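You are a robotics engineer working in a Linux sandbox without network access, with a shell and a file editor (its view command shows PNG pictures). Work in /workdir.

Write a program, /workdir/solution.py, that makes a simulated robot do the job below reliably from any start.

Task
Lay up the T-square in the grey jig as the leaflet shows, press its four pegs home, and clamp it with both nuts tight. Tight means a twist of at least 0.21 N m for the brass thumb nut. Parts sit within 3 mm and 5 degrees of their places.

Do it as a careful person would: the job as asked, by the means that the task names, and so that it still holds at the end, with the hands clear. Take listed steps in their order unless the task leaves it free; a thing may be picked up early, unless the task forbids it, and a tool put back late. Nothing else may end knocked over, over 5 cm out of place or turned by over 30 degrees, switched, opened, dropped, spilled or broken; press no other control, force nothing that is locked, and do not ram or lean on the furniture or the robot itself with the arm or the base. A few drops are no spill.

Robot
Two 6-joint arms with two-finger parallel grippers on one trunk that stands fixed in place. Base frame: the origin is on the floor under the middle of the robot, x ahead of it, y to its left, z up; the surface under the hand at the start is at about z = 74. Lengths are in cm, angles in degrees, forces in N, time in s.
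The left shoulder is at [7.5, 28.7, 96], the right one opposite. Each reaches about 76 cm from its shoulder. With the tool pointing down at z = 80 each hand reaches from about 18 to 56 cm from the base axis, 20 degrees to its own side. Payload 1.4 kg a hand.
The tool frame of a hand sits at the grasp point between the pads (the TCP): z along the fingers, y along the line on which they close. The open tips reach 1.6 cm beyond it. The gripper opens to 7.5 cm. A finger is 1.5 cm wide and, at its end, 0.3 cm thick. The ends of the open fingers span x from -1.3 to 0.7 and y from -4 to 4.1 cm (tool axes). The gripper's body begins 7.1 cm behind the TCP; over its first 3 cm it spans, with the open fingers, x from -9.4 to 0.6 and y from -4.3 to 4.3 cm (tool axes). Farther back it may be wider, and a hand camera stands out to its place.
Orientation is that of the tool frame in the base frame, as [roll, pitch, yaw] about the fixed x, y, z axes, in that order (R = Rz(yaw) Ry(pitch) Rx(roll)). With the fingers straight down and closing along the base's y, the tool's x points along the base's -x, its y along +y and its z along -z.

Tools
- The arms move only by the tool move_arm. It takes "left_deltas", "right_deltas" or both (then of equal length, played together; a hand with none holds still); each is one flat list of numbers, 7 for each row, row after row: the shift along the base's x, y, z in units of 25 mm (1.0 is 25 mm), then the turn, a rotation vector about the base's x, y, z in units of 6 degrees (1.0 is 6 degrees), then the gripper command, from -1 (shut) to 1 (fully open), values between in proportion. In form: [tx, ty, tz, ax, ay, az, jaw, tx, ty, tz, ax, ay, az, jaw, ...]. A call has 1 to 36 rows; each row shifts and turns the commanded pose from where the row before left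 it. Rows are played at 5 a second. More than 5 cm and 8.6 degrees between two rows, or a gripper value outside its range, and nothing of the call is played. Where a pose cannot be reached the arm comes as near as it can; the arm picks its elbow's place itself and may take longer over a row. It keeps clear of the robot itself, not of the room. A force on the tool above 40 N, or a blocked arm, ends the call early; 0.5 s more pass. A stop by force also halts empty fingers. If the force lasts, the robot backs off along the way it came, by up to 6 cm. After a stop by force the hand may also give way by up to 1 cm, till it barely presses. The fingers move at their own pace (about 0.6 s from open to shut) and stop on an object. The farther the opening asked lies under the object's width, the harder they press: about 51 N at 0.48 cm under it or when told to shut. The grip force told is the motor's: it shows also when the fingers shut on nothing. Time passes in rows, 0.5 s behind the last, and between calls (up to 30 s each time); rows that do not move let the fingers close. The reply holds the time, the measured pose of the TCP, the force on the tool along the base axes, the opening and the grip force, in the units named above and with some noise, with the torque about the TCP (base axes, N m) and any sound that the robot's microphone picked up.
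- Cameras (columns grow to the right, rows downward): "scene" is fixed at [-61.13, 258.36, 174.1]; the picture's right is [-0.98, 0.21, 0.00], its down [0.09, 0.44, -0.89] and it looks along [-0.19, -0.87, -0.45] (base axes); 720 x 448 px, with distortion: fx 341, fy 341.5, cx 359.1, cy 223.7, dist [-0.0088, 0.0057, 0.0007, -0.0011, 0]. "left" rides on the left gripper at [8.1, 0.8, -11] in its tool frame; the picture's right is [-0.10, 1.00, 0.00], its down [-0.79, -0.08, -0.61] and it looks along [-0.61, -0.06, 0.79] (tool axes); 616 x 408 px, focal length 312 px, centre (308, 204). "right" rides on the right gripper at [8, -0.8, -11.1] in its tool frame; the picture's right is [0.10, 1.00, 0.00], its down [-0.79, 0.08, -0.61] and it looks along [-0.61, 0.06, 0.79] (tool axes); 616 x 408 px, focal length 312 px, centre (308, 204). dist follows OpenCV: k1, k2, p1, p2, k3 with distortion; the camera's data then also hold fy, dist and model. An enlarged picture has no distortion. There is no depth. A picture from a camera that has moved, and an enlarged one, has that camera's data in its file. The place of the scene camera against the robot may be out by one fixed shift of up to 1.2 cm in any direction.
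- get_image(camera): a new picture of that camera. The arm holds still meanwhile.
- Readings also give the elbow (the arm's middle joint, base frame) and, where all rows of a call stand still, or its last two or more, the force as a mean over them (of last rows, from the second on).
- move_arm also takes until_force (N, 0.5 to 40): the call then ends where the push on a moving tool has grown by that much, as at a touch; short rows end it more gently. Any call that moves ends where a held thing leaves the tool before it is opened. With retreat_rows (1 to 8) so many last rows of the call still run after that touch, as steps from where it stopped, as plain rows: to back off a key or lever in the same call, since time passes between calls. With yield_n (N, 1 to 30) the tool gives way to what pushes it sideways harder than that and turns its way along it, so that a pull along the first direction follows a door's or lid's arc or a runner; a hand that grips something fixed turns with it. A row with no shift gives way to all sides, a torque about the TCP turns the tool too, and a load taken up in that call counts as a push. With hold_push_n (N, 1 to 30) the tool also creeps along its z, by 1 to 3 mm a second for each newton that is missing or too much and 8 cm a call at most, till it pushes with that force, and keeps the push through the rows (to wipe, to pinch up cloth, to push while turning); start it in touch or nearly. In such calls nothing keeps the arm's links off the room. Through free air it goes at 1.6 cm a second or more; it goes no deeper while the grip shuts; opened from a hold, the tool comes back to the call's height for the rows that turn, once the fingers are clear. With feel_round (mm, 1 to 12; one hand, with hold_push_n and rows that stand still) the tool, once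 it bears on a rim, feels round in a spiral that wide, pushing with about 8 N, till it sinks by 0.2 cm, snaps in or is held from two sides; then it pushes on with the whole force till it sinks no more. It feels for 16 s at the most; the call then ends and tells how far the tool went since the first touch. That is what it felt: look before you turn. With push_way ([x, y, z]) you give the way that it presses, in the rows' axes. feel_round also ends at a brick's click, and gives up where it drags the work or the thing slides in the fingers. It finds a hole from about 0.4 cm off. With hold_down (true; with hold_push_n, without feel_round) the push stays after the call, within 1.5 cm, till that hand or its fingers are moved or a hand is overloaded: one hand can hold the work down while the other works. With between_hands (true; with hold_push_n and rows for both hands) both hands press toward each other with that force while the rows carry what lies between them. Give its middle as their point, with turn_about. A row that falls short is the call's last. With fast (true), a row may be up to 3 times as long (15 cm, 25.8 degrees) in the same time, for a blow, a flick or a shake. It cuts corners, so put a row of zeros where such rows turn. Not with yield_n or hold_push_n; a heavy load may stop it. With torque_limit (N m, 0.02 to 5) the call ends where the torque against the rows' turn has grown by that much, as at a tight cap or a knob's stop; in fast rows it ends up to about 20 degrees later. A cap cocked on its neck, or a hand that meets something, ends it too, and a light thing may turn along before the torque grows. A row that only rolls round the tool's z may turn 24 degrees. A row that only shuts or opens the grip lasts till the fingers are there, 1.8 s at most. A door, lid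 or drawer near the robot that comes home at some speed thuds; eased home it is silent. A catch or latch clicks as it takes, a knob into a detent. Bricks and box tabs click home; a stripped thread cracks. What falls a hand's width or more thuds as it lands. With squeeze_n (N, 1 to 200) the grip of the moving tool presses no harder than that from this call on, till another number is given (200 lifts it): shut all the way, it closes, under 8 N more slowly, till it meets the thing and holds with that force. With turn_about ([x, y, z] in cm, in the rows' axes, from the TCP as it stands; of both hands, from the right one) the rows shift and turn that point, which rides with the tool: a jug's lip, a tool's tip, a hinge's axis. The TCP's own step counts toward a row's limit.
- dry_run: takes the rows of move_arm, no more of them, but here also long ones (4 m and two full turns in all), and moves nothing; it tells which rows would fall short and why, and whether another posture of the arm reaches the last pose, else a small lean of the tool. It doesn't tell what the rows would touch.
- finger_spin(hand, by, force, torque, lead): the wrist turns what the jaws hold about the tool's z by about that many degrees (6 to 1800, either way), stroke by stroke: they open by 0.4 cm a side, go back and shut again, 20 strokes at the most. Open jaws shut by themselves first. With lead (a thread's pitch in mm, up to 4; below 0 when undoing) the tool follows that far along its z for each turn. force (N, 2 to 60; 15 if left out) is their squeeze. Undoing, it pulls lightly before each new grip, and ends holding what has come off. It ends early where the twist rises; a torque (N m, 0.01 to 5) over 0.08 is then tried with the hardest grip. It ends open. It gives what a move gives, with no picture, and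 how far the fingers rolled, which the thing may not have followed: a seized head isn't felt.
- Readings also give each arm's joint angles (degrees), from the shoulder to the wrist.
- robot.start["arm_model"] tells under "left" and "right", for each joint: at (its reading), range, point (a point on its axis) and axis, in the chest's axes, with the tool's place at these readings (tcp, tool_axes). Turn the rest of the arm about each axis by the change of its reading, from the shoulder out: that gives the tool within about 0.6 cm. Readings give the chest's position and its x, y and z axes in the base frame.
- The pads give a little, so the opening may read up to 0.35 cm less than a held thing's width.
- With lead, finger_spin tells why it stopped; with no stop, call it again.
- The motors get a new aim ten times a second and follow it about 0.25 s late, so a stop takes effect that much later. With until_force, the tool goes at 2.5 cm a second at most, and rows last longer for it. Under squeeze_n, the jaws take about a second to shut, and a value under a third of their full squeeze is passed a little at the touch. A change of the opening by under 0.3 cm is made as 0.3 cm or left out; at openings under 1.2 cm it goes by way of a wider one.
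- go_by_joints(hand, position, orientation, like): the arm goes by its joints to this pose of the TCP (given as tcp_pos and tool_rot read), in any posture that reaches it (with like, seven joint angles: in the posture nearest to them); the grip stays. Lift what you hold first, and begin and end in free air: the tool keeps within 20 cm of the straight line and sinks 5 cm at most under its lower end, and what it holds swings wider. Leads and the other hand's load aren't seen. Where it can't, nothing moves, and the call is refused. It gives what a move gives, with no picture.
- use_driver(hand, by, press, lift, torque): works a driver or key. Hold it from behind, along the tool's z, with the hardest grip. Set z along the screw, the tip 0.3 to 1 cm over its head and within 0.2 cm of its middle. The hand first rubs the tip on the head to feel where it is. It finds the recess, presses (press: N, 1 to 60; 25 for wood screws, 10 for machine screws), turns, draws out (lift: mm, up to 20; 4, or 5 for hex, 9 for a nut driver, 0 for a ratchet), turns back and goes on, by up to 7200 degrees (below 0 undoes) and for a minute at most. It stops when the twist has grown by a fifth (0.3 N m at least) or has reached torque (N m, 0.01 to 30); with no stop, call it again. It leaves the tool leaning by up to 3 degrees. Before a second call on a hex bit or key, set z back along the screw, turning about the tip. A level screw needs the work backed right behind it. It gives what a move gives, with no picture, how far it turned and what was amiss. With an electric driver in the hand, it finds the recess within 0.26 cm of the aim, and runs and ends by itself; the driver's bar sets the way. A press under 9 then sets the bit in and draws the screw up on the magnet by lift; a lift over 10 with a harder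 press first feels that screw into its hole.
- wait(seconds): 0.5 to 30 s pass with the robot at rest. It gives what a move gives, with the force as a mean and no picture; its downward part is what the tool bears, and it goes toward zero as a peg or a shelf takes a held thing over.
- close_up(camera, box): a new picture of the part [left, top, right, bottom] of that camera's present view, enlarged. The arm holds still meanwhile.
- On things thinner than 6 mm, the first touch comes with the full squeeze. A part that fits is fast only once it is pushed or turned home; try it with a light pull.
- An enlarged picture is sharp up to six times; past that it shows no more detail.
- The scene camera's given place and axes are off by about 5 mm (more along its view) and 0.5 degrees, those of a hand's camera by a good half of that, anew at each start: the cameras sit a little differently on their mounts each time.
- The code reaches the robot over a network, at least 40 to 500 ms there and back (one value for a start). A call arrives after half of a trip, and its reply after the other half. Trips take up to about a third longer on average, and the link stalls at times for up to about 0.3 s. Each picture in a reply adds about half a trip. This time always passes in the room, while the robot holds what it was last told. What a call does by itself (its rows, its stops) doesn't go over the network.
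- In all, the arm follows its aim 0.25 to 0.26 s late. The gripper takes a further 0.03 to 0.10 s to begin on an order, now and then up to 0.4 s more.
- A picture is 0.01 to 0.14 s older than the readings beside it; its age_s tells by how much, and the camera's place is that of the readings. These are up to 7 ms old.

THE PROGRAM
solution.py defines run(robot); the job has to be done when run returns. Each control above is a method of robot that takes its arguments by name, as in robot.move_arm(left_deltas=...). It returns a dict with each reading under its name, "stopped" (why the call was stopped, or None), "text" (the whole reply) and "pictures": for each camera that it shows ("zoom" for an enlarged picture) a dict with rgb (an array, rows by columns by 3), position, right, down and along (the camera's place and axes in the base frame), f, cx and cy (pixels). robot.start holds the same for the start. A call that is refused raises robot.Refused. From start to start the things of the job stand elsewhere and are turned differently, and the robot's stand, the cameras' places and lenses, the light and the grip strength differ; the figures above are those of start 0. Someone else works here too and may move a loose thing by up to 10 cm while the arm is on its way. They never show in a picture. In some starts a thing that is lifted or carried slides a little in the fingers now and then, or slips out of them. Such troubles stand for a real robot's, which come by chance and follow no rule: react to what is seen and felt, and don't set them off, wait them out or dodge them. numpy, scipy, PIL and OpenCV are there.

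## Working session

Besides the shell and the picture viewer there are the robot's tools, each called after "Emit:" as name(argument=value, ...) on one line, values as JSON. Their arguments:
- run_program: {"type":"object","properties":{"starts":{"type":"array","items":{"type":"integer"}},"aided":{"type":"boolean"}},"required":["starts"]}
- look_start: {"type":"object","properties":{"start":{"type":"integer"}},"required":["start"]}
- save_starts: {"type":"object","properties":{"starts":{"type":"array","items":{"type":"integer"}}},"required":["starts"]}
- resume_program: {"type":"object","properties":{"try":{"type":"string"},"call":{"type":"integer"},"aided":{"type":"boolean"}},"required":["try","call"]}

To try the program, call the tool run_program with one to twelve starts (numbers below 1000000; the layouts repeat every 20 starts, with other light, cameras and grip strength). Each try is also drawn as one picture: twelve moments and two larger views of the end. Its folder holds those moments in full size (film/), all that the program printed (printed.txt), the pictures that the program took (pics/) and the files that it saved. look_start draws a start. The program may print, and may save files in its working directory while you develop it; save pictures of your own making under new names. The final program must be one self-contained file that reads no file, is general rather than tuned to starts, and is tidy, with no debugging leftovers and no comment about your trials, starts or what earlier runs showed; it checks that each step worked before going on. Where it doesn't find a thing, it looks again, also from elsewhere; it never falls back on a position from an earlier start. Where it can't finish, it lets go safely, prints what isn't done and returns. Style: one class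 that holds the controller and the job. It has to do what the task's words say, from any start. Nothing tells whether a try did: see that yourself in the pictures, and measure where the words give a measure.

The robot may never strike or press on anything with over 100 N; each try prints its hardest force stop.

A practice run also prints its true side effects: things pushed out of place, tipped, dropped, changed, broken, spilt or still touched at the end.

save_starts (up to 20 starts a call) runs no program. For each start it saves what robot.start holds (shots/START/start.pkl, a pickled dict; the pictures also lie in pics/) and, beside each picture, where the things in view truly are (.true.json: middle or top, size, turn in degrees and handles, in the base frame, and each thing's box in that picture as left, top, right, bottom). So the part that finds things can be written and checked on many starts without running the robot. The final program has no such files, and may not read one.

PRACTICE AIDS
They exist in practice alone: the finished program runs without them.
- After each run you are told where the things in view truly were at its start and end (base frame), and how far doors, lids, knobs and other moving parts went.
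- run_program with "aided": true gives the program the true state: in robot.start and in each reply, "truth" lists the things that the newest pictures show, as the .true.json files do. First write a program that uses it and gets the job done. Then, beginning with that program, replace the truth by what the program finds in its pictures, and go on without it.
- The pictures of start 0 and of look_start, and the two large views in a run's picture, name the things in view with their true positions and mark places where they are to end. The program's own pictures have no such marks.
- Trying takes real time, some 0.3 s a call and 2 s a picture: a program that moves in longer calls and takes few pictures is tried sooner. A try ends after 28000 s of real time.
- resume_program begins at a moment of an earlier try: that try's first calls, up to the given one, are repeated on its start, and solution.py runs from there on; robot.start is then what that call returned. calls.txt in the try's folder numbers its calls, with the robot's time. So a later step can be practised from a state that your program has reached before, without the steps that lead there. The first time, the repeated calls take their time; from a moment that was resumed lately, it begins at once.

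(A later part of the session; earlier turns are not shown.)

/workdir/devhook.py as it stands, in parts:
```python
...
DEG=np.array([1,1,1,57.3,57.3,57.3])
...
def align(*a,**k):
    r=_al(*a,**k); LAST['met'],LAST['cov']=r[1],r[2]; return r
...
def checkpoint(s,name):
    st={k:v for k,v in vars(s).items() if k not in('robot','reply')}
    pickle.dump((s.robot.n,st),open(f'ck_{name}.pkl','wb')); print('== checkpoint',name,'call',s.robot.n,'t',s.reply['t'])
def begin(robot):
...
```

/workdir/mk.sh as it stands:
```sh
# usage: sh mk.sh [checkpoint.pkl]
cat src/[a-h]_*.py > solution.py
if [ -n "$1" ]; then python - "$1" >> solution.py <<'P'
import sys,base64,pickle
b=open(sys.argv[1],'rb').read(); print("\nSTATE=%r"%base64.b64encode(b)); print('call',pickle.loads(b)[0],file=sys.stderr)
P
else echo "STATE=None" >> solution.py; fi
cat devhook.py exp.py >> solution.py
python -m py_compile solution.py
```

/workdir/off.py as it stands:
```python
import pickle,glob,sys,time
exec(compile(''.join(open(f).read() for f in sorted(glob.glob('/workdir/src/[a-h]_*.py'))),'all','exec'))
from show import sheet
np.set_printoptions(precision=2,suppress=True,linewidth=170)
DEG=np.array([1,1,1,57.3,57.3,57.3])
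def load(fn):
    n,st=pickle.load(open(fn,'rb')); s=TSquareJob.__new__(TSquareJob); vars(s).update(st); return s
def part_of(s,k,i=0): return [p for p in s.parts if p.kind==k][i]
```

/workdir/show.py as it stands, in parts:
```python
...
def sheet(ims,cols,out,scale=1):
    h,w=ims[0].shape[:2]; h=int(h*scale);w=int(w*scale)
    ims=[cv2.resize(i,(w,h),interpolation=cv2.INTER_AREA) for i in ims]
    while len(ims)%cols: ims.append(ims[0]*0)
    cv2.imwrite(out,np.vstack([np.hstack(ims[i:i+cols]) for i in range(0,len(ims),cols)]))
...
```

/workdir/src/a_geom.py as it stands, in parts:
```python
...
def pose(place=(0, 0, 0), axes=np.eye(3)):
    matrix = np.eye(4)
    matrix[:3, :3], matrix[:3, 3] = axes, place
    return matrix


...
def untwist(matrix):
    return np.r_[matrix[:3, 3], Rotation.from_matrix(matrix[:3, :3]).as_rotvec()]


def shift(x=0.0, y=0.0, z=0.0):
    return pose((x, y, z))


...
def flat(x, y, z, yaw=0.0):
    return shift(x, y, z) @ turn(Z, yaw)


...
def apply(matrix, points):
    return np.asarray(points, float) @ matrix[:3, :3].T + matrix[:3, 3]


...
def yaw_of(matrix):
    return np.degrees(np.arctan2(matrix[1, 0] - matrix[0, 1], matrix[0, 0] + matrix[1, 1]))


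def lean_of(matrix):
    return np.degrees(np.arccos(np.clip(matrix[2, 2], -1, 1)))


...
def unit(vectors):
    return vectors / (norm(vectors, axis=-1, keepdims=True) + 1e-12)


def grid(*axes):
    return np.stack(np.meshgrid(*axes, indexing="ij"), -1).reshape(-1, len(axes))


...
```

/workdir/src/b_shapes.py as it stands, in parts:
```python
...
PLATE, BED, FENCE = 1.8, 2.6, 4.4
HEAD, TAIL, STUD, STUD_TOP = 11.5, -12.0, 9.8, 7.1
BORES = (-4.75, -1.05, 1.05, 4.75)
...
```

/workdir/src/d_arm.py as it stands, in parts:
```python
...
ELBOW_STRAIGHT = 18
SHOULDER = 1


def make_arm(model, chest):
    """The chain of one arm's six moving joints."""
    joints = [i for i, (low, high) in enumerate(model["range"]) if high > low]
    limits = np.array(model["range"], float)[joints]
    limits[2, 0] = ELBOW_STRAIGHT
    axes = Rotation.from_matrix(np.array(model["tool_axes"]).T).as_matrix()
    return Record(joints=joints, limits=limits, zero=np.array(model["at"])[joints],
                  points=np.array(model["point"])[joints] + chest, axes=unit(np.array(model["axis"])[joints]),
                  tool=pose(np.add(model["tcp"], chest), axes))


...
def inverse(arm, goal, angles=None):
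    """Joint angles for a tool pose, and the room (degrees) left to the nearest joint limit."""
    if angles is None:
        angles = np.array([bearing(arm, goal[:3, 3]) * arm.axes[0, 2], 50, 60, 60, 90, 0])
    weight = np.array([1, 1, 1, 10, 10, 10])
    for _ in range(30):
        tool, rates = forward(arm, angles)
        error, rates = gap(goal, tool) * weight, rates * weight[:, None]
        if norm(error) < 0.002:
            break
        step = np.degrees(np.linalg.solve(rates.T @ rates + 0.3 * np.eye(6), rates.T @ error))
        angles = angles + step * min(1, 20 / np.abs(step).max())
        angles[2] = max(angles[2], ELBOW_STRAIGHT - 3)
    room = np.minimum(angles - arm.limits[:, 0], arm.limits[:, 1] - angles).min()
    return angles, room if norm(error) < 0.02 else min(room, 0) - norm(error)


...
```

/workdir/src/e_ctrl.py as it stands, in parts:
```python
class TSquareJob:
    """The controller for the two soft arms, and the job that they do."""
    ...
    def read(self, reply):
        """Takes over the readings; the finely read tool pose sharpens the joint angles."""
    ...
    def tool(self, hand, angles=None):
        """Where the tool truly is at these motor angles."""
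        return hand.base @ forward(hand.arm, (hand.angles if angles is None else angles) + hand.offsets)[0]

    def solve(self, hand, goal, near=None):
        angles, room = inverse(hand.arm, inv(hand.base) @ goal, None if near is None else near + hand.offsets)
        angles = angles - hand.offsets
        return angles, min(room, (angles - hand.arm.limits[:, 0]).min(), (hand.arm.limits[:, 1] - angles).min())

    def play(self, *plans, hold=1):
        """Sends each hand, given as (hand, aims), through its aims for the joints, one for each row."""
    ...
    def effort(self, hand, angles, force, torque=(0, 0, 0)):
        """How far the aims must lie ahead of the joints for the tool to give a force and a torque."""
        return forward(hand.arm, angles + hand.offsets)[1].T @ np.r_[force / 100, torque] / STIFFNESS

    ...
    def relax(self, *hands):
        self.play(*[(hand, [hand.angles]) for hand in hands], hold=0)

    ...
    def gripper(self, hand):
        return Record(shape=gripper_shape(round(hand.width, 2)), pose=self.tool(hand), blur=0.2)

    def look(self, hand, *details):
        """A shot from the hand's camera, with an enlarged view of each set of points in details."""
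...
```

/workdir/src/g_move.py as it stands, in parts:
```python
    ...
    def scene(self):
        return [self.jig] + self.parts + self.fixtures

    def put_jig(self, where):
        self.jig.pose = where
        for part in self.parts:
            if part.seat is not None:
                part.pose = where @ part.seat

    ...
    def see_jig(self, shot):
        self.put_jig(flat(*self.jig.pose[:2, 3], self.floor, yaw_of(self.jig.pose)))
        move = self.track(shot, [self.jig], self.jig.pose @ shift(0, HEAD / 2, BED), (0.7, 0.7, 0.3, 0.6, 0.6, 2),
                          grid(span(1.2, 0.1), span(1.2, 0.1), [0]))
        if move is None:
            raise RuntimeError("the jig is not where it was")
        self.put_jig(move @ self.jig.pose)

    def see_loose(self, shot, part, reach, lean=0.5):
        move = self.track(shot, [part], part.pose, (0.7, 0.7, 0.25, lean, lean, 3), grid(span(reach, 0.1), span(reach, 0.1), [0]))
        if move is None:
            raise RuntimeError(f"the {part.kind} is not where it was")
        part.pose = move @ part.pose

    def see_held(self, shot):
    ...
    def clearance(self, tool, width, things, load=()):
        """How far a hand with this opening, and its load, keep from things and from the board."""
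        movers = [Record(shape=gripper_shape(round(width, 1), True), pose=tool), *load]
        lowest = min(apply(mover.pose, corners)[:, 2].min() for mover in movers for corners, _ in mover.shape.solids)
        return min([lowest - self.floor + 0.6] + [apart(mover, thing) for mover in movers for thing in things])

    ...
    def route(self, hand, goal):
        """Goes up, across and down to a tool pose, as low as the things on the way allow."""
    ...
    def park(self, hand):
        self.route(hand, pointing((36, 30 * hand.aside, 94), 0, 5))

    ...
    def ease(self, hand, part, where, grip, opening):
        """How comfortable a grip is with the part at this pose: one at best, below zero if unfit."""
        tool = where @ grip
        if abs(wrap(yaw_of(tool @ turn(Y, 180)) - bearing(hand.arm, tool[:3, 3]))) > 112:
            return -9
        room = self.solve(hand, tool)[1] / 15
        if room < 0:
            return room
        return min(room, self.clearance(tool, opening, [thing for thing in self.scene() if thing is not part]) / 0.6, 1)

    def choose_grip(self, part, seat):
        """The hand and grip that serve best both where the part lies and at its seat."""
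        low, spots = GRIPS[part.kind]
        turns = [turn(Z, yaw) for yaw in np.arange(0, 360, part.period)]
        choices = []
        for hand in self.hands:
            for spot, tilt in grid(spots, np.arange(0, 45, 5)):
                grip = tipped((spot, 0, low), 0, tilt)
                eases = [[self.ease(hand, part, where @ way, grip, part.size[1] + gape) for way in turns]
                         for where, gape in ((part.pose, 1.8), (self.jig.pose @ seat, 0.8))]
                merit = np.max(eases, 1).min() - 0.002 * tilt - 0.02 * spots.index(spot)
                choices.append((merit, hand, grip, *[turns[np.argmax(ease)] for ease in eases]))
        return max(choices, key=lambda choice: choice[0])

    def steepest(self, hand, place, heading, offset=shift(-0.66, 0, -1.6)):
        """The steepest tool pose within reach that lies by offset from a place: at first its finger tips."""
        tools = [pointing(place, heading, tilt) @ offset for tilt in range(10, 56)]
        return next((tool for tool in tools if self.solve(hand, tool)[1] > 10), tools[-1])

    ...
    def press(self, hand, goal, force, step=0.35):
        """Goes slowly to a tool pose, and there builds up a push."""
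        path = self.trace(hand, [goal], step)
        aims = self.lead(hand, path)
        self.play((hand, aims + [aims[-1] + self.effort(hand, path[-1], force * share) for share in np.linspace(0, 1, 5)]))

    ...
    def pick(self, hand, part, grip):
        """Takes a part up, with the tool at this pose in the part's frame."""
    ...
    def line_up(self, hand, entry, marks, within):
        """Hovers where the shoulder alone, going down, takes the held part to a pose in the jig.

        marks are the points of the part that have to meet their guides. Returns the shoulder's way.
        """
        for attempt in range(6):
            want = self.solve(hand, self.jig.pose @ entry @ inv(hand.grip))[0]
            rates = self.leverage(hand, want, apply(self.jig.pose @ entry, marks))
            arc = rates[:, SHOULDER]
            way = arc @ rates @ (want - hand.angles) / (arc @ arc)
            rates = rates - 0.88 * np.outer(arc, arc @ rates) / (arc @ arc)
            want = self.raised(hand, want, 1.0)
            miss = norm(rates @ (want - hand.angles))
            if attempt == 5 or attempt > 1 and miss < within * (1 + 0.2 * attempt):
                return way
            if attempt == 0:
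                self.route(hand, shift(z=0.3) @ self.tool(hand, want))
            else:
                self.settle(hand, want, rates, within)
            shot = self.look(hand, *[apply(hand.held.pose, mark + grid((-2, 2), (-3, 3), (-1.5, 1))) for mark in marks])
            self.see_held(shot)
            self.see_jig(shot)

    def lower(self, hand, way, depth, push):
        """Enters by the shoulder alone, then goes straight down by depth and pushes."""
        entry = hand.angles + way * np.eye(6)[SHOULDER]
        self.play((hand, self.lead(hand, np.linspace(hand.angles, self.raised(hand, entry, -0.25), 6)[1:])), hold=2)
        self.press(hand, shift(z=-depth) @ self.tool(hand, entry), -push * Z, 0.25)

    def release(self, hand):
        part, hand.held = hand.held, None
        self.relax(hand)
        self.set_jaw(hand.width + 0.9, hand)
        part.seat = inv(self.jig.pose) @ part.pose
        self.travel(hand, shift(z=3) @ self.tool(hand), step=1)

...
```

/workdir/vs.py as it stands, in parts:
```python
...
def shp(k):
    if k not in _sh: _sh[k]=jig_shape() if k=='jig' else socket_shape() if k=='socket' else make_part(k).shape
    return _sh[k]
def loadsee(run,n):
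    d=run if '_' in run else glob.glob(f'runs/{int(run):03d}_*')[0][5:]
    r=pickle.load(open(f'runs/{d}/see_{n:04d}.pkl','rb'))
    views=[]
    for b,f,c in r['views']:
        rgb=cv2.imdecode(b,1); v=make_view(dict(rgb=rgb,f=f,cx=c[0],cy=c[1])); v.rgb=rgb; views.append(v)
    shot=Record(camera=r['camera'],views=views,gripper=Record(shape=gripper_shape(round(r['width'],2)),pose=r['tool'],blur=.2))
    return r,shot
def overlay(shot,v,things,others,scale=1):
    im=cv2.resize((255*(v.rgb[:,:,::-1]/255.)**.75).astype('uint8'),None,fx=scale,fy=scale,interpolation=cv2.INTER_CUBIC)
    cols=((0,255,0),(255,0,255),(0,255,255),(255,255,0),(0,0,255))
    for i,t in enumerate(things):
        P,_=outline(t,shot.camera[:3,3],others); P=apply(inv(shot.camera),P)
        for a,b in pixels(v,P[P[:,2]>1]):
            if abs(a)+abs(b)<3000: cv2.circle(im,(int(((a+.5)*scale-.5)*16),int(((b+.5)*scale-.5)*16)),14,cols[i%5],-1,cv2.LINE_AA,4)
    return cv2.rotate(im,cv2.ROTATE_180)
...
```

View /workdir/v/a.png

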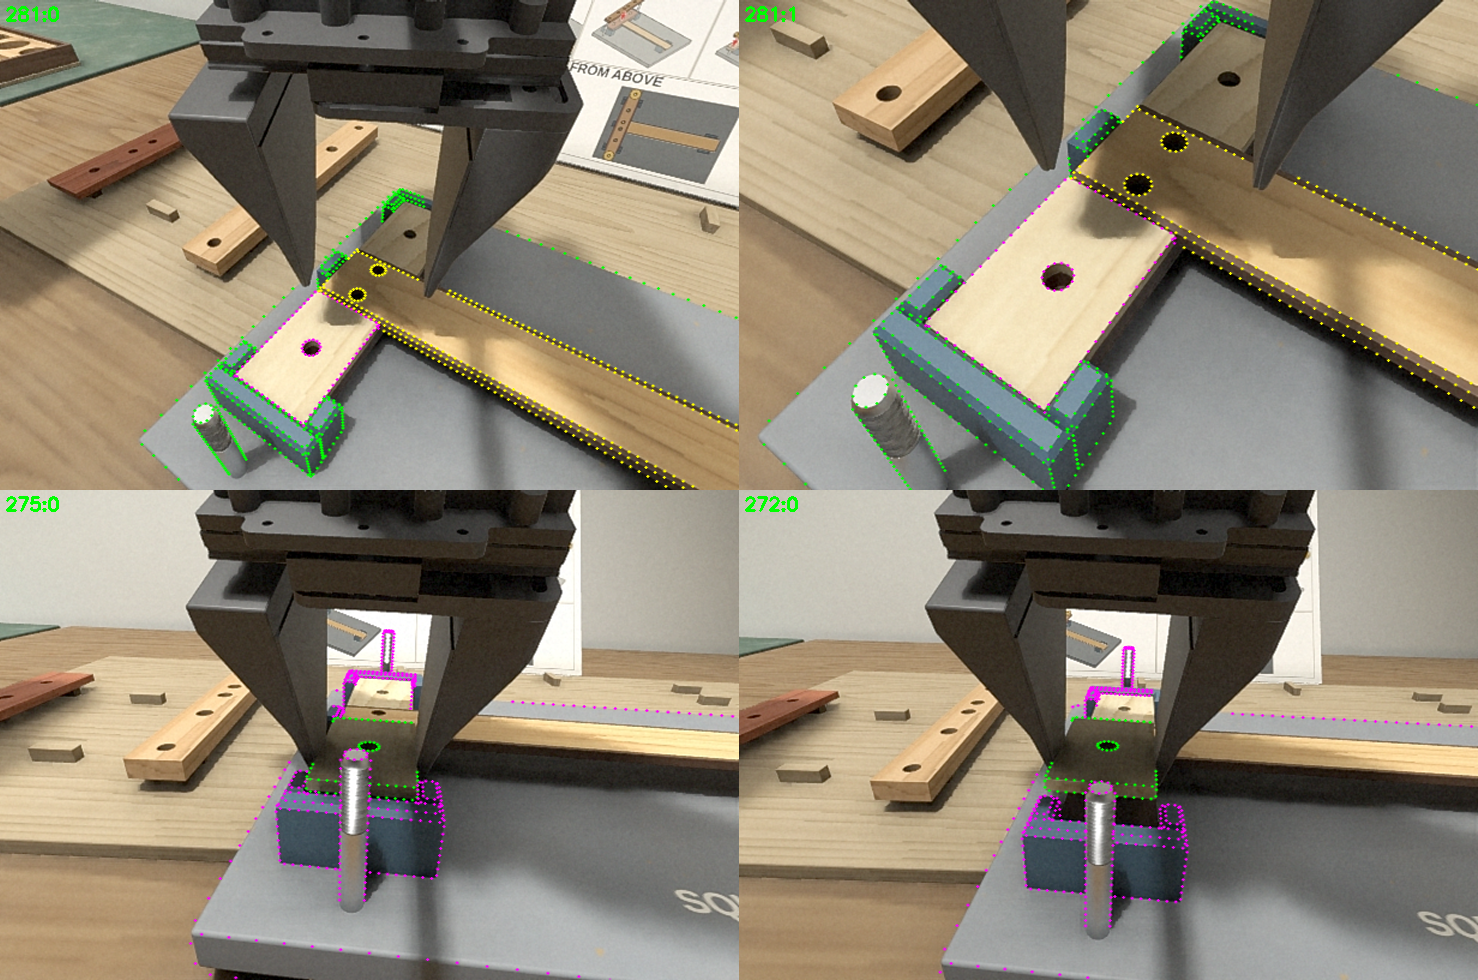

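```bash
cd /workdir && python - <<'E'
p='src/g_move.py'; s=open(p).read()
s=s.replace("""        room = self.solve(hand, tool)[1] / 15
        if room < 0:
            return room
        return min(room, self.clearance(tool, opening, [thing for thing in self.scene() if thing is not part]) / 0.6, 1)
""","""        angles, room = self.solve(hand, tool)
        room = min(room / 15, (angles[ELBOW] - ELBOW_STRAIGHT) / 36, 1)
        if room < 0:
            return room
        return room * min(self.clearance(tool, opening, [thing for thing in self.scene() if thing is not part]) / 0.5, 1)
""")
s=s.replace("""                merit = np.max(eases, 1).min() - 0.002 * tilt - 0.02 * spots.index(spot)
""","""                merit = 0.7 * np.max(eases, 1).min() + 0.3 * np.max(eases, 1).mean() - 0.002 * tilt - 0.02 * spots.index(spot)
""")
s=s.replace("np.arange(0, 45, 5)):","np.arange(2, 42, 4)):")
s=s.replace("if attempt == 5 or attempt > 1 and miss < within * (1 + 0.2 * attempt):","if attempt == 5 or attempt > 1 and miss < within + 0.015 * attempt:")
open(p,'w').write(s)
p='src/d_arm.py'; s=open(p).read()
s=s.replace("SHOULDER = 1\n","SHOULDER, ELBOW = 1, 2\n").replace("limits[2, 0]","limits[ELBOW, 0]").replace("angles[2] = max(angles[2],","angles[ELBOW] = max(angles[ELBOW],")
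open(p,'w').write(s)
E
cat > common.py <<'E'
_pl2=TSquareJob.play
def pl(s,*p,**k):
    _pl2(s,*p,**k); h=p[0][0]; print('    play',s.robot.n,apply(inv(s.jig.pose)@s.tool(h),[.66,0,1.6]),h.force,h.torque,h.width)
def loud(on=True): TSquareJob.play=pl if on else _pl2
def err(s,part,seat): return untwist(inv(s.jig.pose@seat)@part.pose)*DEG
def check(s,R,*parts):
    head=apply(s.jig.pose,[0,HEAD,4])
    s.route(R,s.steepest(R,head,-20*R.aside,shift(2,0,-6)))
    shot=s.look(R,apply(s.jig.pose,grid((-8,8),(HEAD-3,HEAD+3),[4]))); s.see_jig(shot)
    for p in parts:
        s.see_loose(shot,p,0.8,3); p.seat=inv(s.jig.pose)@p.pose; print('  IN JIG',p.kind,untwist(p.seat)*DEG,apply(p.seat,[14,0,0]) if p.kind=='stem' else '')
def kinds(s,k): return [p for p in s.parts if p.kind==k]
E
sed -i 's/cat devhook.py exp.py/cat devhook.py common.py exp.py/' mk.sh
cat > exp.py <<'E'
def run(robot):
    s=begin(robot); L,R=s.hands
    st=s.parts[0]; st.seat=flat(0,HEAD+1.9-14,3.55,90)
    s.park(R)
    f=kinds(s,'red cheek')[0]; seat=flat(0,HEAD,4.05)
    merit,hand,grip,t1,t2=s.choose_grip(f,seat); print(merit,hand.side,grip[:3,3],180-lean_of(grip))
    f.pose=f.pose@t1; seat=seat@t2
    s.pick(hand,f,grip)
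    way=s.line_up(hand,shift(z=FENCE-0.1-4.05)@seat,np.array([(-7.2,0,0),(7.2,0,0)]),0.06)
    loud()
    s.lower(hand,way,FENCE-0.1-4.05,3)
    shot=s.look(hand); s.see_held(shot); s.see_jig(shot); print('seat err',err(s,f,seat))
    s.release(hand); loud(False)
    f.seat=seat; s.put_jig(s.jig.pose)
    check(s,L,f); s.park(L)
    checkpoint(s,'red_in')
    for i,p in enumerate(kinds(s,'peg')):
        for b in BORES[::3]:
            merit,hand,grip,t1,t2=s.choose_grip(p,shift(b,HEAD,BED)); print(i,b,merit,hand.side,grip[:3,3],180-lean_of(grip),yaw_of(t1),yaw_of(t2))
        break
E
sh mk.sh runs/025_start7/ck_filler_in-1.pkl
```

```text
call 281
```

Emit:
resume_program(try="025_start7", call=281)

```text
start 7: the program ran to its end; ended at 536 s after 37 calls; force stops 0; side effects: ts jig was pushed out of place; picture: runs/026_start7/film.png
truly, at the start (base frame, cm): dark head cheek middle [54.5, 24.0, 76.3], turned -90.0 degrees; long stem middle [70.9, -6.5, 76.0], turned -90.0 degrees; red head cheek middle [54.5, 32.0, 76.1], turned -90.0 degrees; clamping bar middle [57.5, 16.2, 76.4], turned -90.0 degrees; filler block middle [67.5, -29.0, 76.0], turned -90.0 degrees; filler block middle [67.5, -37.0, 76.0], turned -90.0 degrees; brass thumb nut middle [49.5, -29.0, 75.6], turned -90.0 degrees; brass thumb nut middle [49.5, -37.0, 75.6], turned -90.0 degrees; birch peg middle [58.0, -27.5, 76.3], turned -90.0 degrees; birch peg middle [58.0, -32.0, 76.3], turned -90.0 degrees; birch peg middle [58.0, -36.5, 76.3], turned -90.0 degrees; birch peg middle [58.0, -41.0, 76.3], turned -90.0 degrees; squaring jig middle [54.3, -6.5, 78.4], turned -90.0 degrees; square board middle [58.5, -5.0, 74.9], turned -90.0 degrees
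truly, at the end (base frame, cm): dark head cheek middle [48.1, 4.9, 78.0], turned -94.0 degrees; long stem middle [47.2, -7.2, 78.7], turned -94.0 degrees; red head cheek middle [48.1, 4.9, 79.2], turned -94.0 degrees; clamping bar middle [57.5, 16.2, 76.4], turned -90.0 degrees; filler block middle [52.9, 4.6, 78.7], turned -94.0 degrees; filler block middle [43.4, 5.3, 78.7], turned -94.0 degrees; brass thumb nut middle [49.5, -29.0, 75.6], turned -90.0 degrees; brass thumb nut middle [49.5, -37.0, 75.6], turned -90.0 degrees; birch peg middle [58.0, -27.5, 76.3], turned -90.0 degrees; birch peg middle [58.0, -32.0, 76.3], turned -90.0 degrees; birch peg middle [58.0, -36.5, 76.3], turned -90.0 degrees; birch peg middle [58.0, -41.0, 76.3], turned -90.0 degrees; squaring jig middle [47.2, -6.6, 78.4], turned -94.0 degrees; square board middle [58.5, -5.0, 74.9], turned -90.0 degrees
0.7197197181098545 left [-2.63  0.    1.73] 10.000000000000028
   see 284 l red cheek met 0.89 [ 0.47  0.56  0.12  0.04  0.03 -2.33] sd [0.04 0.01 0.05]
   see 287 l red cheek met 0.89 [-0.03  0.19 -0.01  0.08 -0.08  0.25] sd [0.02 0.01 0.02]
   see 292 l red cheek met 0.90 [-0.03 -0.01  0.02  0.11 -0.03  1.05] sd [0.02 0.01 0.05]
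   see 296 l red cheek met 0.90 [-0.    0.01 -0.04 -0.31 -0.05  0.01] sd [0.01 0.   0.02]
   see 296 l jig met 0.77 [0.03 0.12 0.03 0.17 0.09 0.66] sd [0.01 0.01 0.02]
   see 304 l red cheek met 0.91 [ 0.01  0.   -0.02 -0.06  0.07 -0.06] sd [0.01 0.   0.02]
   see 304 l jig met 0.78 [-0.01 -0.1   0.05  0.09  0.02 -0.12] sd [0.01 0.   0.01]
   see 308 l red cheek met 0.90 [ 0.   -0.   -0.   -0.03 -0.   -0.02] sd [0.01 0.   0.02]
   see 308 l jig met 0.79 [-0.05 -0.09  0.04  0.08  0.1  -0.1 ] sd [0.01 0.   0.01]
    play 309 [-3.14 11.54  4.16] [-2.1 -0.2  1.6] [ 0.02 -0.15 -0.07] 3.71
    play 310 [-3.17 11.56  4.07] [ 0.6 -0.4  3.8] [0.   0.01 0.  ] 3.71
   see 311 l red cheek met 0.90 [ 0.02 -0.01 -0.01  0.04  0.01  0.03] sd [0.03 0.01 0.05]
   see 311 l jig met 0.77 [-0.02  0.04 -0.03  0.06  0.23 -0.02] sd [0.02 0.01 0.03]
seat err [-0.04  0.03  0.14  0.42  0.12  0.16]
    play 312 [-3.13 11.5   4.17] [ 0.1 -0.4  2.9] [-0.02  0.03  0.01] 3.71
    play 313 [-3.13 11.48  4.18] [1.4 0.3 0.3] [-0.02  0.01  0.01] 4.61
    play 314 [-3.24 11.55  6.93] [ 0.   0.1 -1.1] [ 0.02 -0.05  0.  ] 4.61
   see 317 l jig met 0.81 [ 0.09  0.12  0.09 -0.07  0.13  0.14] sd [0.01 0.01 0.02]
   see 317 l red cheek met 0.87 [-0.08  0.05  0.1  -0.79  0.43 -0.12] sd [0.03 0.02 0.04]
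  IN JIG red cheek [-0.08 11.55  4.15 -0.79  0.43 -0.12] 
== checkpoint red_in call 318 t 536.2
0 -4.75 0.10892067140514221 right [0.45 0.   3.72] 1.9999999999999432 105.00000000000001 119.99999999999999
0 4.75 0.08786643615466393 right [-0.26  0.    3.83] 26.0 0.0 75.0
```

```bash
cd /workdir && cat > exp.py <<'E'
def run(robot):
    s=begin(robot); L,R=s.hands
    f=kinds(s,'red cheek')[0]; f.seat=flat(-0.02,HEAD+.02,4.05)
    pegs=sorted(kinds(s,'peg'),key=lambda p:-p.pose[1,3])
    for p,b in zip(pegs[:2],BORES[::-1]):
        seat=shift(b,HEAD,BED)
        merit,hand,grip,t1,t2=s.choose_grip(p,shift(z=0.7)@seat); print(b,merit,hand.side,grip[:3,3],180-lean_of(grip),yaw_of(t1),yaw_of(t2))
        p.pose=p.pose@t1; seat=seat@t2
        s.pick(hand,p,grip); print('grip',hand.width,untwist(hand.grip@grip)*DEG)
        way=s.line_up(hand,shift(z=2.0)@seat,np.array([(0,0,0.)]),0.04); print('grip',hand.width,untwist(hand.grip@grip)*DEG)
        checkpoint(s,f'peg_up{b}')
        loud()
        s.lower(hand,way,2.0,3)
        shot=s.look(hand,apply(p.pose,grid((-1,1),(-2,2),(0,3)))); s.see_held(shot); s.see_jig(shot); print('seat err',err(s,p,seat))
        for F in (10,20,28):
            s.press(hand,s.tool(hand)@np.eye(4),-F*Z) if 0 else s.play((hand,[hand.angles+s.effort(hand,hand.angles,-F*Z)]),hold=4)
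        s.relax(hand)
        shot=s.look(hand,apply(p.pose,grid((-1,1),(-2,2),(0,3)))); s.see_held(shot); s.see_jig(shot); print('seat err',err(s,p,seat))
        s.release(hand); loud(False)
        check(s,R,p)
        checkpoint(s,f'peg_in{b}')
E
sh mk.sh runs/026_start7/ck_red_in.pkl
```

```text
call 318
```

Emit:
resume_program(try="026_start7", call=318)

```text
start 7: the program crashed; ended at 623 s after 52 calls; force stops 0; side effects: ts jig was pushed out of place; ts upper is still touched; ts peg0 is still touched; picture: runs/027_start7/film.png
truly, at the start (base frame, cm): dark head cheek middle [54.5, 24.0, 76.3], turned -90.0 degrees; long stem middle [70.9, -6.5, 76.0], turned -90.0 degrees; red head cheek middle [54.5, 32.0, 76.1], turned -90.0 degrees; clamping bar middle [57.5, 16.2, 76.4], turned -90.0 degrees; filler block middle [67.5, -29.0, 76.0], turned -90.0 degrees; filler block middle [67.5, -37.0, 76.0], turned -90.0 degrees; brass thumb nut middle [49.5, -29.0, 75.6], turned -90.0 degrees; brass thumb nut middle [49.5, -37.0, 75.6], turned -90.0 degrees; birch peg middle [58.0, -27.5, 76.3], turned -90.0 degrees; birch peg middle [58.0, -32.0, 76.3], turned -90.0 degrees; birch peg middle [58.0, -36.5, 76.3], turned -90.0 degrees; birch peg middle [58.0, -41.0, 76.3], turned -90.0 degrees; squaring jig middle [54.3, -6.5, 78.4], turned -90.0 degrees; square board middle [58.5, -5.0, 74.9], turned -90.0 degrees
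truly, at the end (base frame, cm): dark head cheek middle [48.1, 4.9, 78.0], turned -94.0 degrees; long stem middle [47.2, -7.2, 78.7], turned -94.0 degrees; red head cheek middle [48.0, 4.9, 79.2], turned -94.0 degrees; clamping bar middle [57.5, 16.2, 76.4], turned -90.0 degrees; filler block middle [52.8, 4.5, 78.7], turned -94.0 degrees; filler block middle [43.3, 5.3, 78.7], turned -94.0 degrees; brass thumb nut middle [49.5, -37.0, 75.6], turned -90.0 degrees; birch peg middle [54.3, 5.9, 80.1], turned -50.0 degrees; birch peg middle [58.0, -36.5, 76.3], turned -90.0 degrees; birch peg middle [58.0, -41.0, 76.3], turned -90.0 degrees; square board middle [58.5, -5.0, 74.9], turned -90.0 degrees; squaring jig middle [47.2, -6.6, 78.4], turned -94.0 degrees; square leaflet middle [85.9, -0.2, 87.3], turned -90.0 degrees
4.75 0.94 right [-0.38  0.    3.82] 30.0 0.0 45.0
   see 320 r peg met 0.45 [ 0.43 -0.4  -0.01  0.01 -0.   -0.  ] sd [0.3  0.03 0.21]
   see 323 r peg met 0.83 [-0.83  0.44  0.21 -0.06  0.03  0.01] sd [0.15 0.02 0.08]
   see 332 r peg met 0.67 [-0.13  0.05 -0.06 -0.16 -0.22  0.08] sd [0.11 0.03 0.17]
grip 0.64 [-0.07  0.05 -0.11 -0.15 -2.36  0.08]
   see 335 r peg met 0.72 [ 0.01 -0.01 -0.06 -0.3   0.34  0.16] sd [0.09 0.02 0.14]
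   see 335 r jig met 0.68 [ 0.07 -0.16  0.22  0.65  0.11 -0.53] sd [0.03 0.02 0.03]
   see 347 r peg met 0.76 [ 0.06 -0.05  0.02  0.1  -1.18 -0.04] sd [0.08 0.01 0.14]
   see 347 r jig met 0.59 [-0.02  0.18  0.25  0.6   0.06  0.12] sd [0.03 0.03 0.04]
   see 351 r peg met 0.77 [ 0.03 -0.01 -0.04  0.01 -0.41 -0.  ] sd [0.08 0.01 0.13]
   see 351 r jig met 0.68 [-0.04 -0.16  0.31  0.6   0.26 -0.06] sd [0.03 0.02 0.04]
   see 360 r peg met 0.79 [ 0.02 -0.   -0.03 -0.05 -0.39  0.02] sd [0.08 0.01 0.14]
   see 360 r jig met 0.70 [ 0.03 -0.01  0.3   0.66  0.27 -0.03] sd [0.03 0.02 0.03]
grip 0.64 [ 0.09 -0.03 -0.23 -0.39 -4.    0.21]
== checkpoint peg_up4.75 call 360 t 607.7
    play 361 [ 4.66 11.48  6.77] [-2.1 -1.5  3.3] [-0.01  0.05  0.01] 0.64
    play 362 [ 5.81 12.52  6.14] [ 0.1 -0.6  7.9] [-0.05  0.03 -0.01] 0.64
   see 364 r peg met 0.56 [ 0.04  0.03 -0.04 -0.09  0.02  0.04] sd [0.09 0.01 0.14]
   see 364 r jig met 0.70 [-0.03 -0.19  0.1   0.53  0.38  0.23] sd [0.04 0.03 0.04]
seat err [ 1.79  0.06  1.87  0.44 -4.55  0.04]
    play 365 [ 5.81 12.64  6.29] [-1.  -0.7  8.1] [-0.02  0.02 -0.01] 0.64
    play 366 [ 6.19 13.14  4.4 ] [ 1.9  2.7 13.9] [ 0.   -0.04  0.02] 0.64
    play 367 [ 5.78 12.93  3.19] [-1.1 -0.2 25.6] [-0.06 -0.06  0.02] 0.64
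    play 368 [ 6.46 13.32  4.89] [-4.6 -2.3  0.6] [-0.02 -0.02 -0.03] 0.64
   see 370 r peg met 0.00 None sd [0. 0. 0.]
Traceback (most recent call last):
  File "solution.py", line 1220, in run
    shot=s.look(hand,apply(p.pose,grid((-1,1),(-2,2),(0,3)))); s.see_held(shot); s.see_jig(shot); print('seat err',err(s,p,seat))
                                                               ~~~~~~~~~~^^^^^^
  File "solution.py", line 931, in see_held
    raise RuntimeError(f"the {part.kind} is not as it was in the fingers")
RuntimeError: the peg is not as it was in the fingers
```

```bash
cd /workdir && python vs.py 27 320:0,323:1,360:01,364:01 3 1.0
```

```text
(no output)
```

View /workdir/v/a.png

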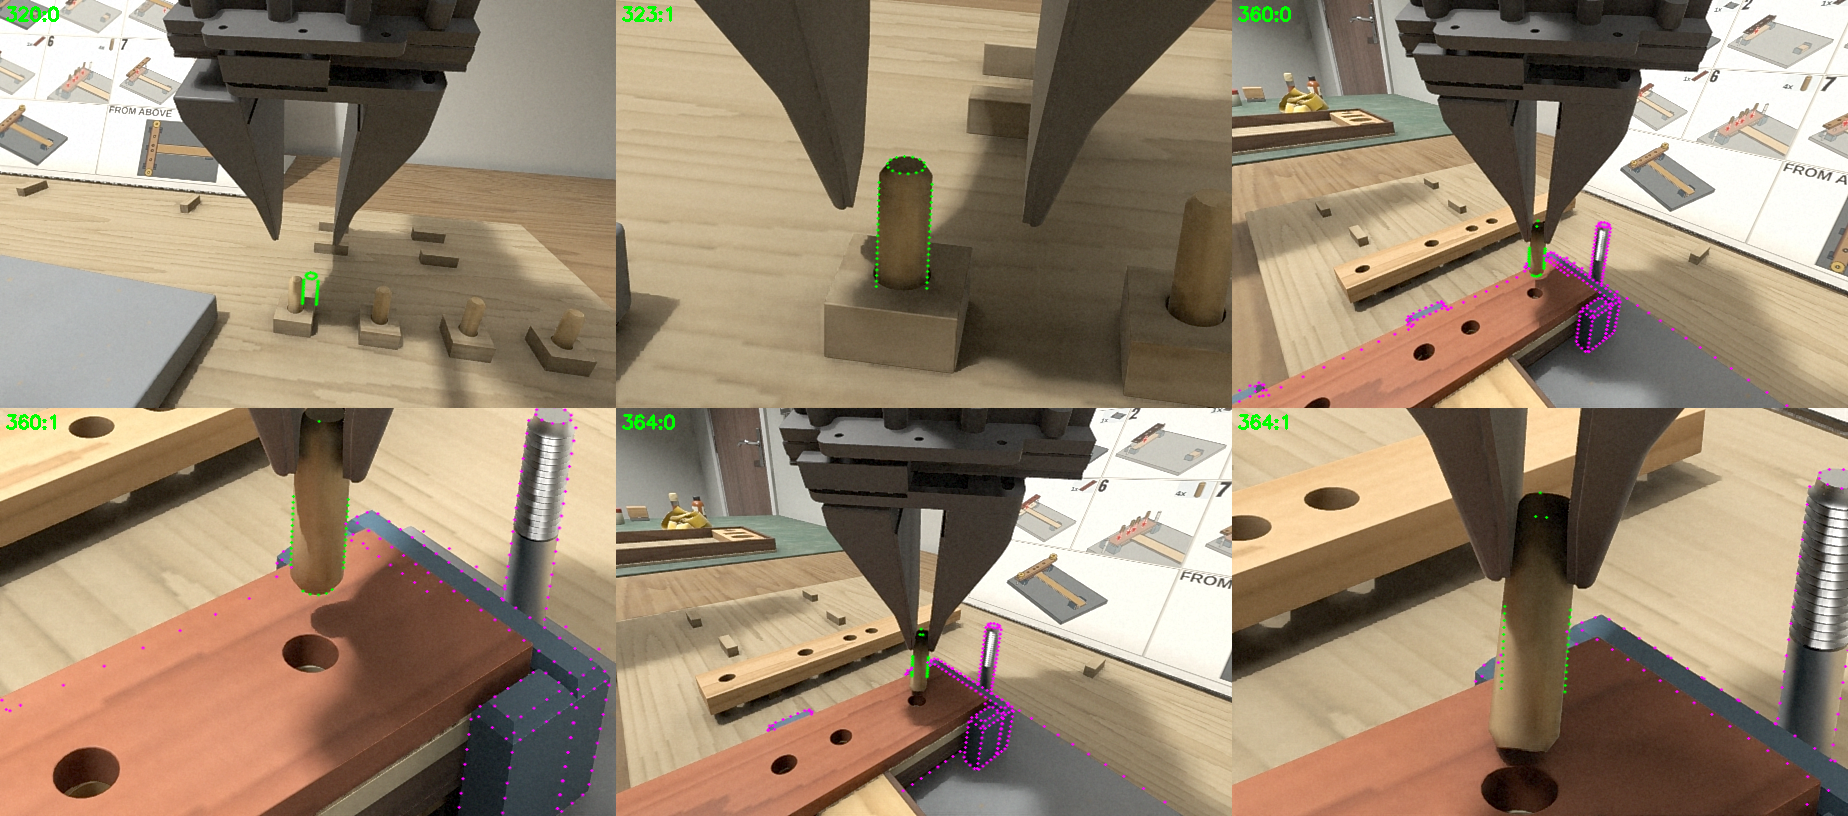

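```bash
cd /workdir && cat > t11.py <<'E'
from vs import *
def scene_of(r,i=-1):
    f=r['fits'][i]; sc=[Record(kind=k,shape=shp(k),pose=p) for k,p in f['scene']]; return sc
def fitall(run,n):
    r,shot=loadsee(run,n); sc=scene_of(r); jig=sc[0]
    seated=[t for t in sc[1:] if t.kind in('stem','dark cheek','red cheek','filler')]
    peg=sc[r['fits'][0]['things'][0]]
    m=r['fits'][-1]['move']
    for t in [jig]+seated: t.pose=m@t.pose
    others=sc+[shot.gripper]
    m,met,cov=align([shot],[jig],others,jig.pose@shift(0,HEAD,4),(.7,.7,.3,.6,.6,2),(2,1.5,1.5,1,1))
    for t in [jig]+seated: t.pose=m@t.pose
    red=[t for t in seated if t.kind=='red cheek'][0]
    m,met2,cov=align([shot],[red],others,red.pose,(.2,.2,.2,1,1,1),(2,1.5,1.5,1,1)); red.pose=m@red.pose
    print(n,'jig met',round(met,2),'red',round(met2,2),untwist(inv(jig.pose)@red.pose)*DEG,np.sqrt(np.diag(cov))[:3])
    return r,shot,sc,jig,red,peg
ims=[]
for n in (335,347,351,360,364):
    r,shot,sc,jig,red,peg=fitall('27',n)
    print('   peg in red',apply(inv(red.pose),peg.pose[:3,3]),'tool',apply(inv(red.pose)@r['tool'],[.66,0,1.6]), 'cam',apply(inv(red.pose),shot.camera[:3,3]))
    G=Record(shape=shot.gripper.shape,pose=shot.gripper.pose,blur=.02)
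    if n==364:
        ray=unit(peg.pose[:3,3]-shot.camera[:3,3]); h=apply(inv(red.pose),peg.pose[:3,3])[2]-.6
        print('h',h,ray)
    m,met,cov=align([shot],[peg],[G],peg.pose,(.5,.5,.5,2,2,2),(3,2,1.5,1.5,1,1)); peg.pose=m@peg.pose
    print('   free fit',round(met,2),apply(inv(red.pose),peg.pose[:3,3]),'in tool',apply(inv(r['tool'])@peg.pose,[[0,0,0],[0,0,2.9]]).ravel(),np.sqrt(np.diag(cov))[:3])
    if n>=360: ims.append(overlay(shot,shot.views[1],[peg,red,jig],[G,red] if n==0 else [G],1.5))
sheet(ims,2,'v/a.png',1)
E
python t11.py; cat shots/7/*.true.json | head -c 600
```

```text
335 jig met 0.73 red 0.89 [-0.03 11.5   4.06  0.08 -0.16  0.22] [0.02 0.03 0.04]
   peg in red [4.61 0.39 1.39] tool [4.51 0.24 3.31] cam [-3.94 -9.45 11.32]
   free fit 0.73 [4.49 0.28 1.51] in tool [ 1.48  0.07  3.2   0.06 -0.02  0.67] [0.14 0.01 0.1 ]
347 jig met 0.74 red 0.9 [-0.03 11.5   4.04  0.06 -0.32  0.16] [0.02 0.03 0.04]
   peg in red [ 5.15 -0.05  1.33] tool [ 5.02 -0.21  3.29] cam [-3.46 -9.97 11.17]
   free fit 0.79 [ 5.12 -0.08  1.36] in tool [ 1.43  0.01  3.37  0.15 -0.02  0.77] [0.12 0.01 0.1 ]
351 jig met 0.72 red 0.9 [-0.03 11.5   4.03  0.09 -0.4   0.15] [0.02 0.03 0.04]
   peg in red [4.96 0.22 1.24] tool [4.85 0.11 3.18] cam [-3.6  -9.61 11.15]
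   free fit 0.77 [4.94 0.2  1.27] in tool [ 1.44  0.01  3.35  0.17 -0.02  0.74] [0.12 0.01 0.11]
360 jig met 0.74 red 0.9 [-0.03 11.5   4.04  0.12 -0.31  0.18] [0.02 0.04 0.04]
   peg in red [4.96 0.19 1.68] tool [4.86 0.09 3.6 ] cam [-3.59 -9.56 11.65]
   free fit 0.8 [4.96 0.19 1.68] in tool [ 1.42  0.01  3.37  0.16 -0.02  0.76] [0.12 0.01 0.11]
364 jig met 0.73 red 0.87 [ 0.02 11.55  4.03  0.06  0.17  0.04] [0.02 0.04 0.04]
   peg in red [5.96 1.26 0.45] tool [5.85 1.11 2.35] cam [-2.89 -8.86  9.68]
h -0.14920170381087983 [ 0.61  0.56 -0.56]
   free fit 0.67 [5.37 0.68 0.87] in tool [ 1.97  0.04  2.54  0.74 -0.07 -0.09] [0.09 0.01 0.07]cat: 'shots/7/*.true.json': No such file or directory
```

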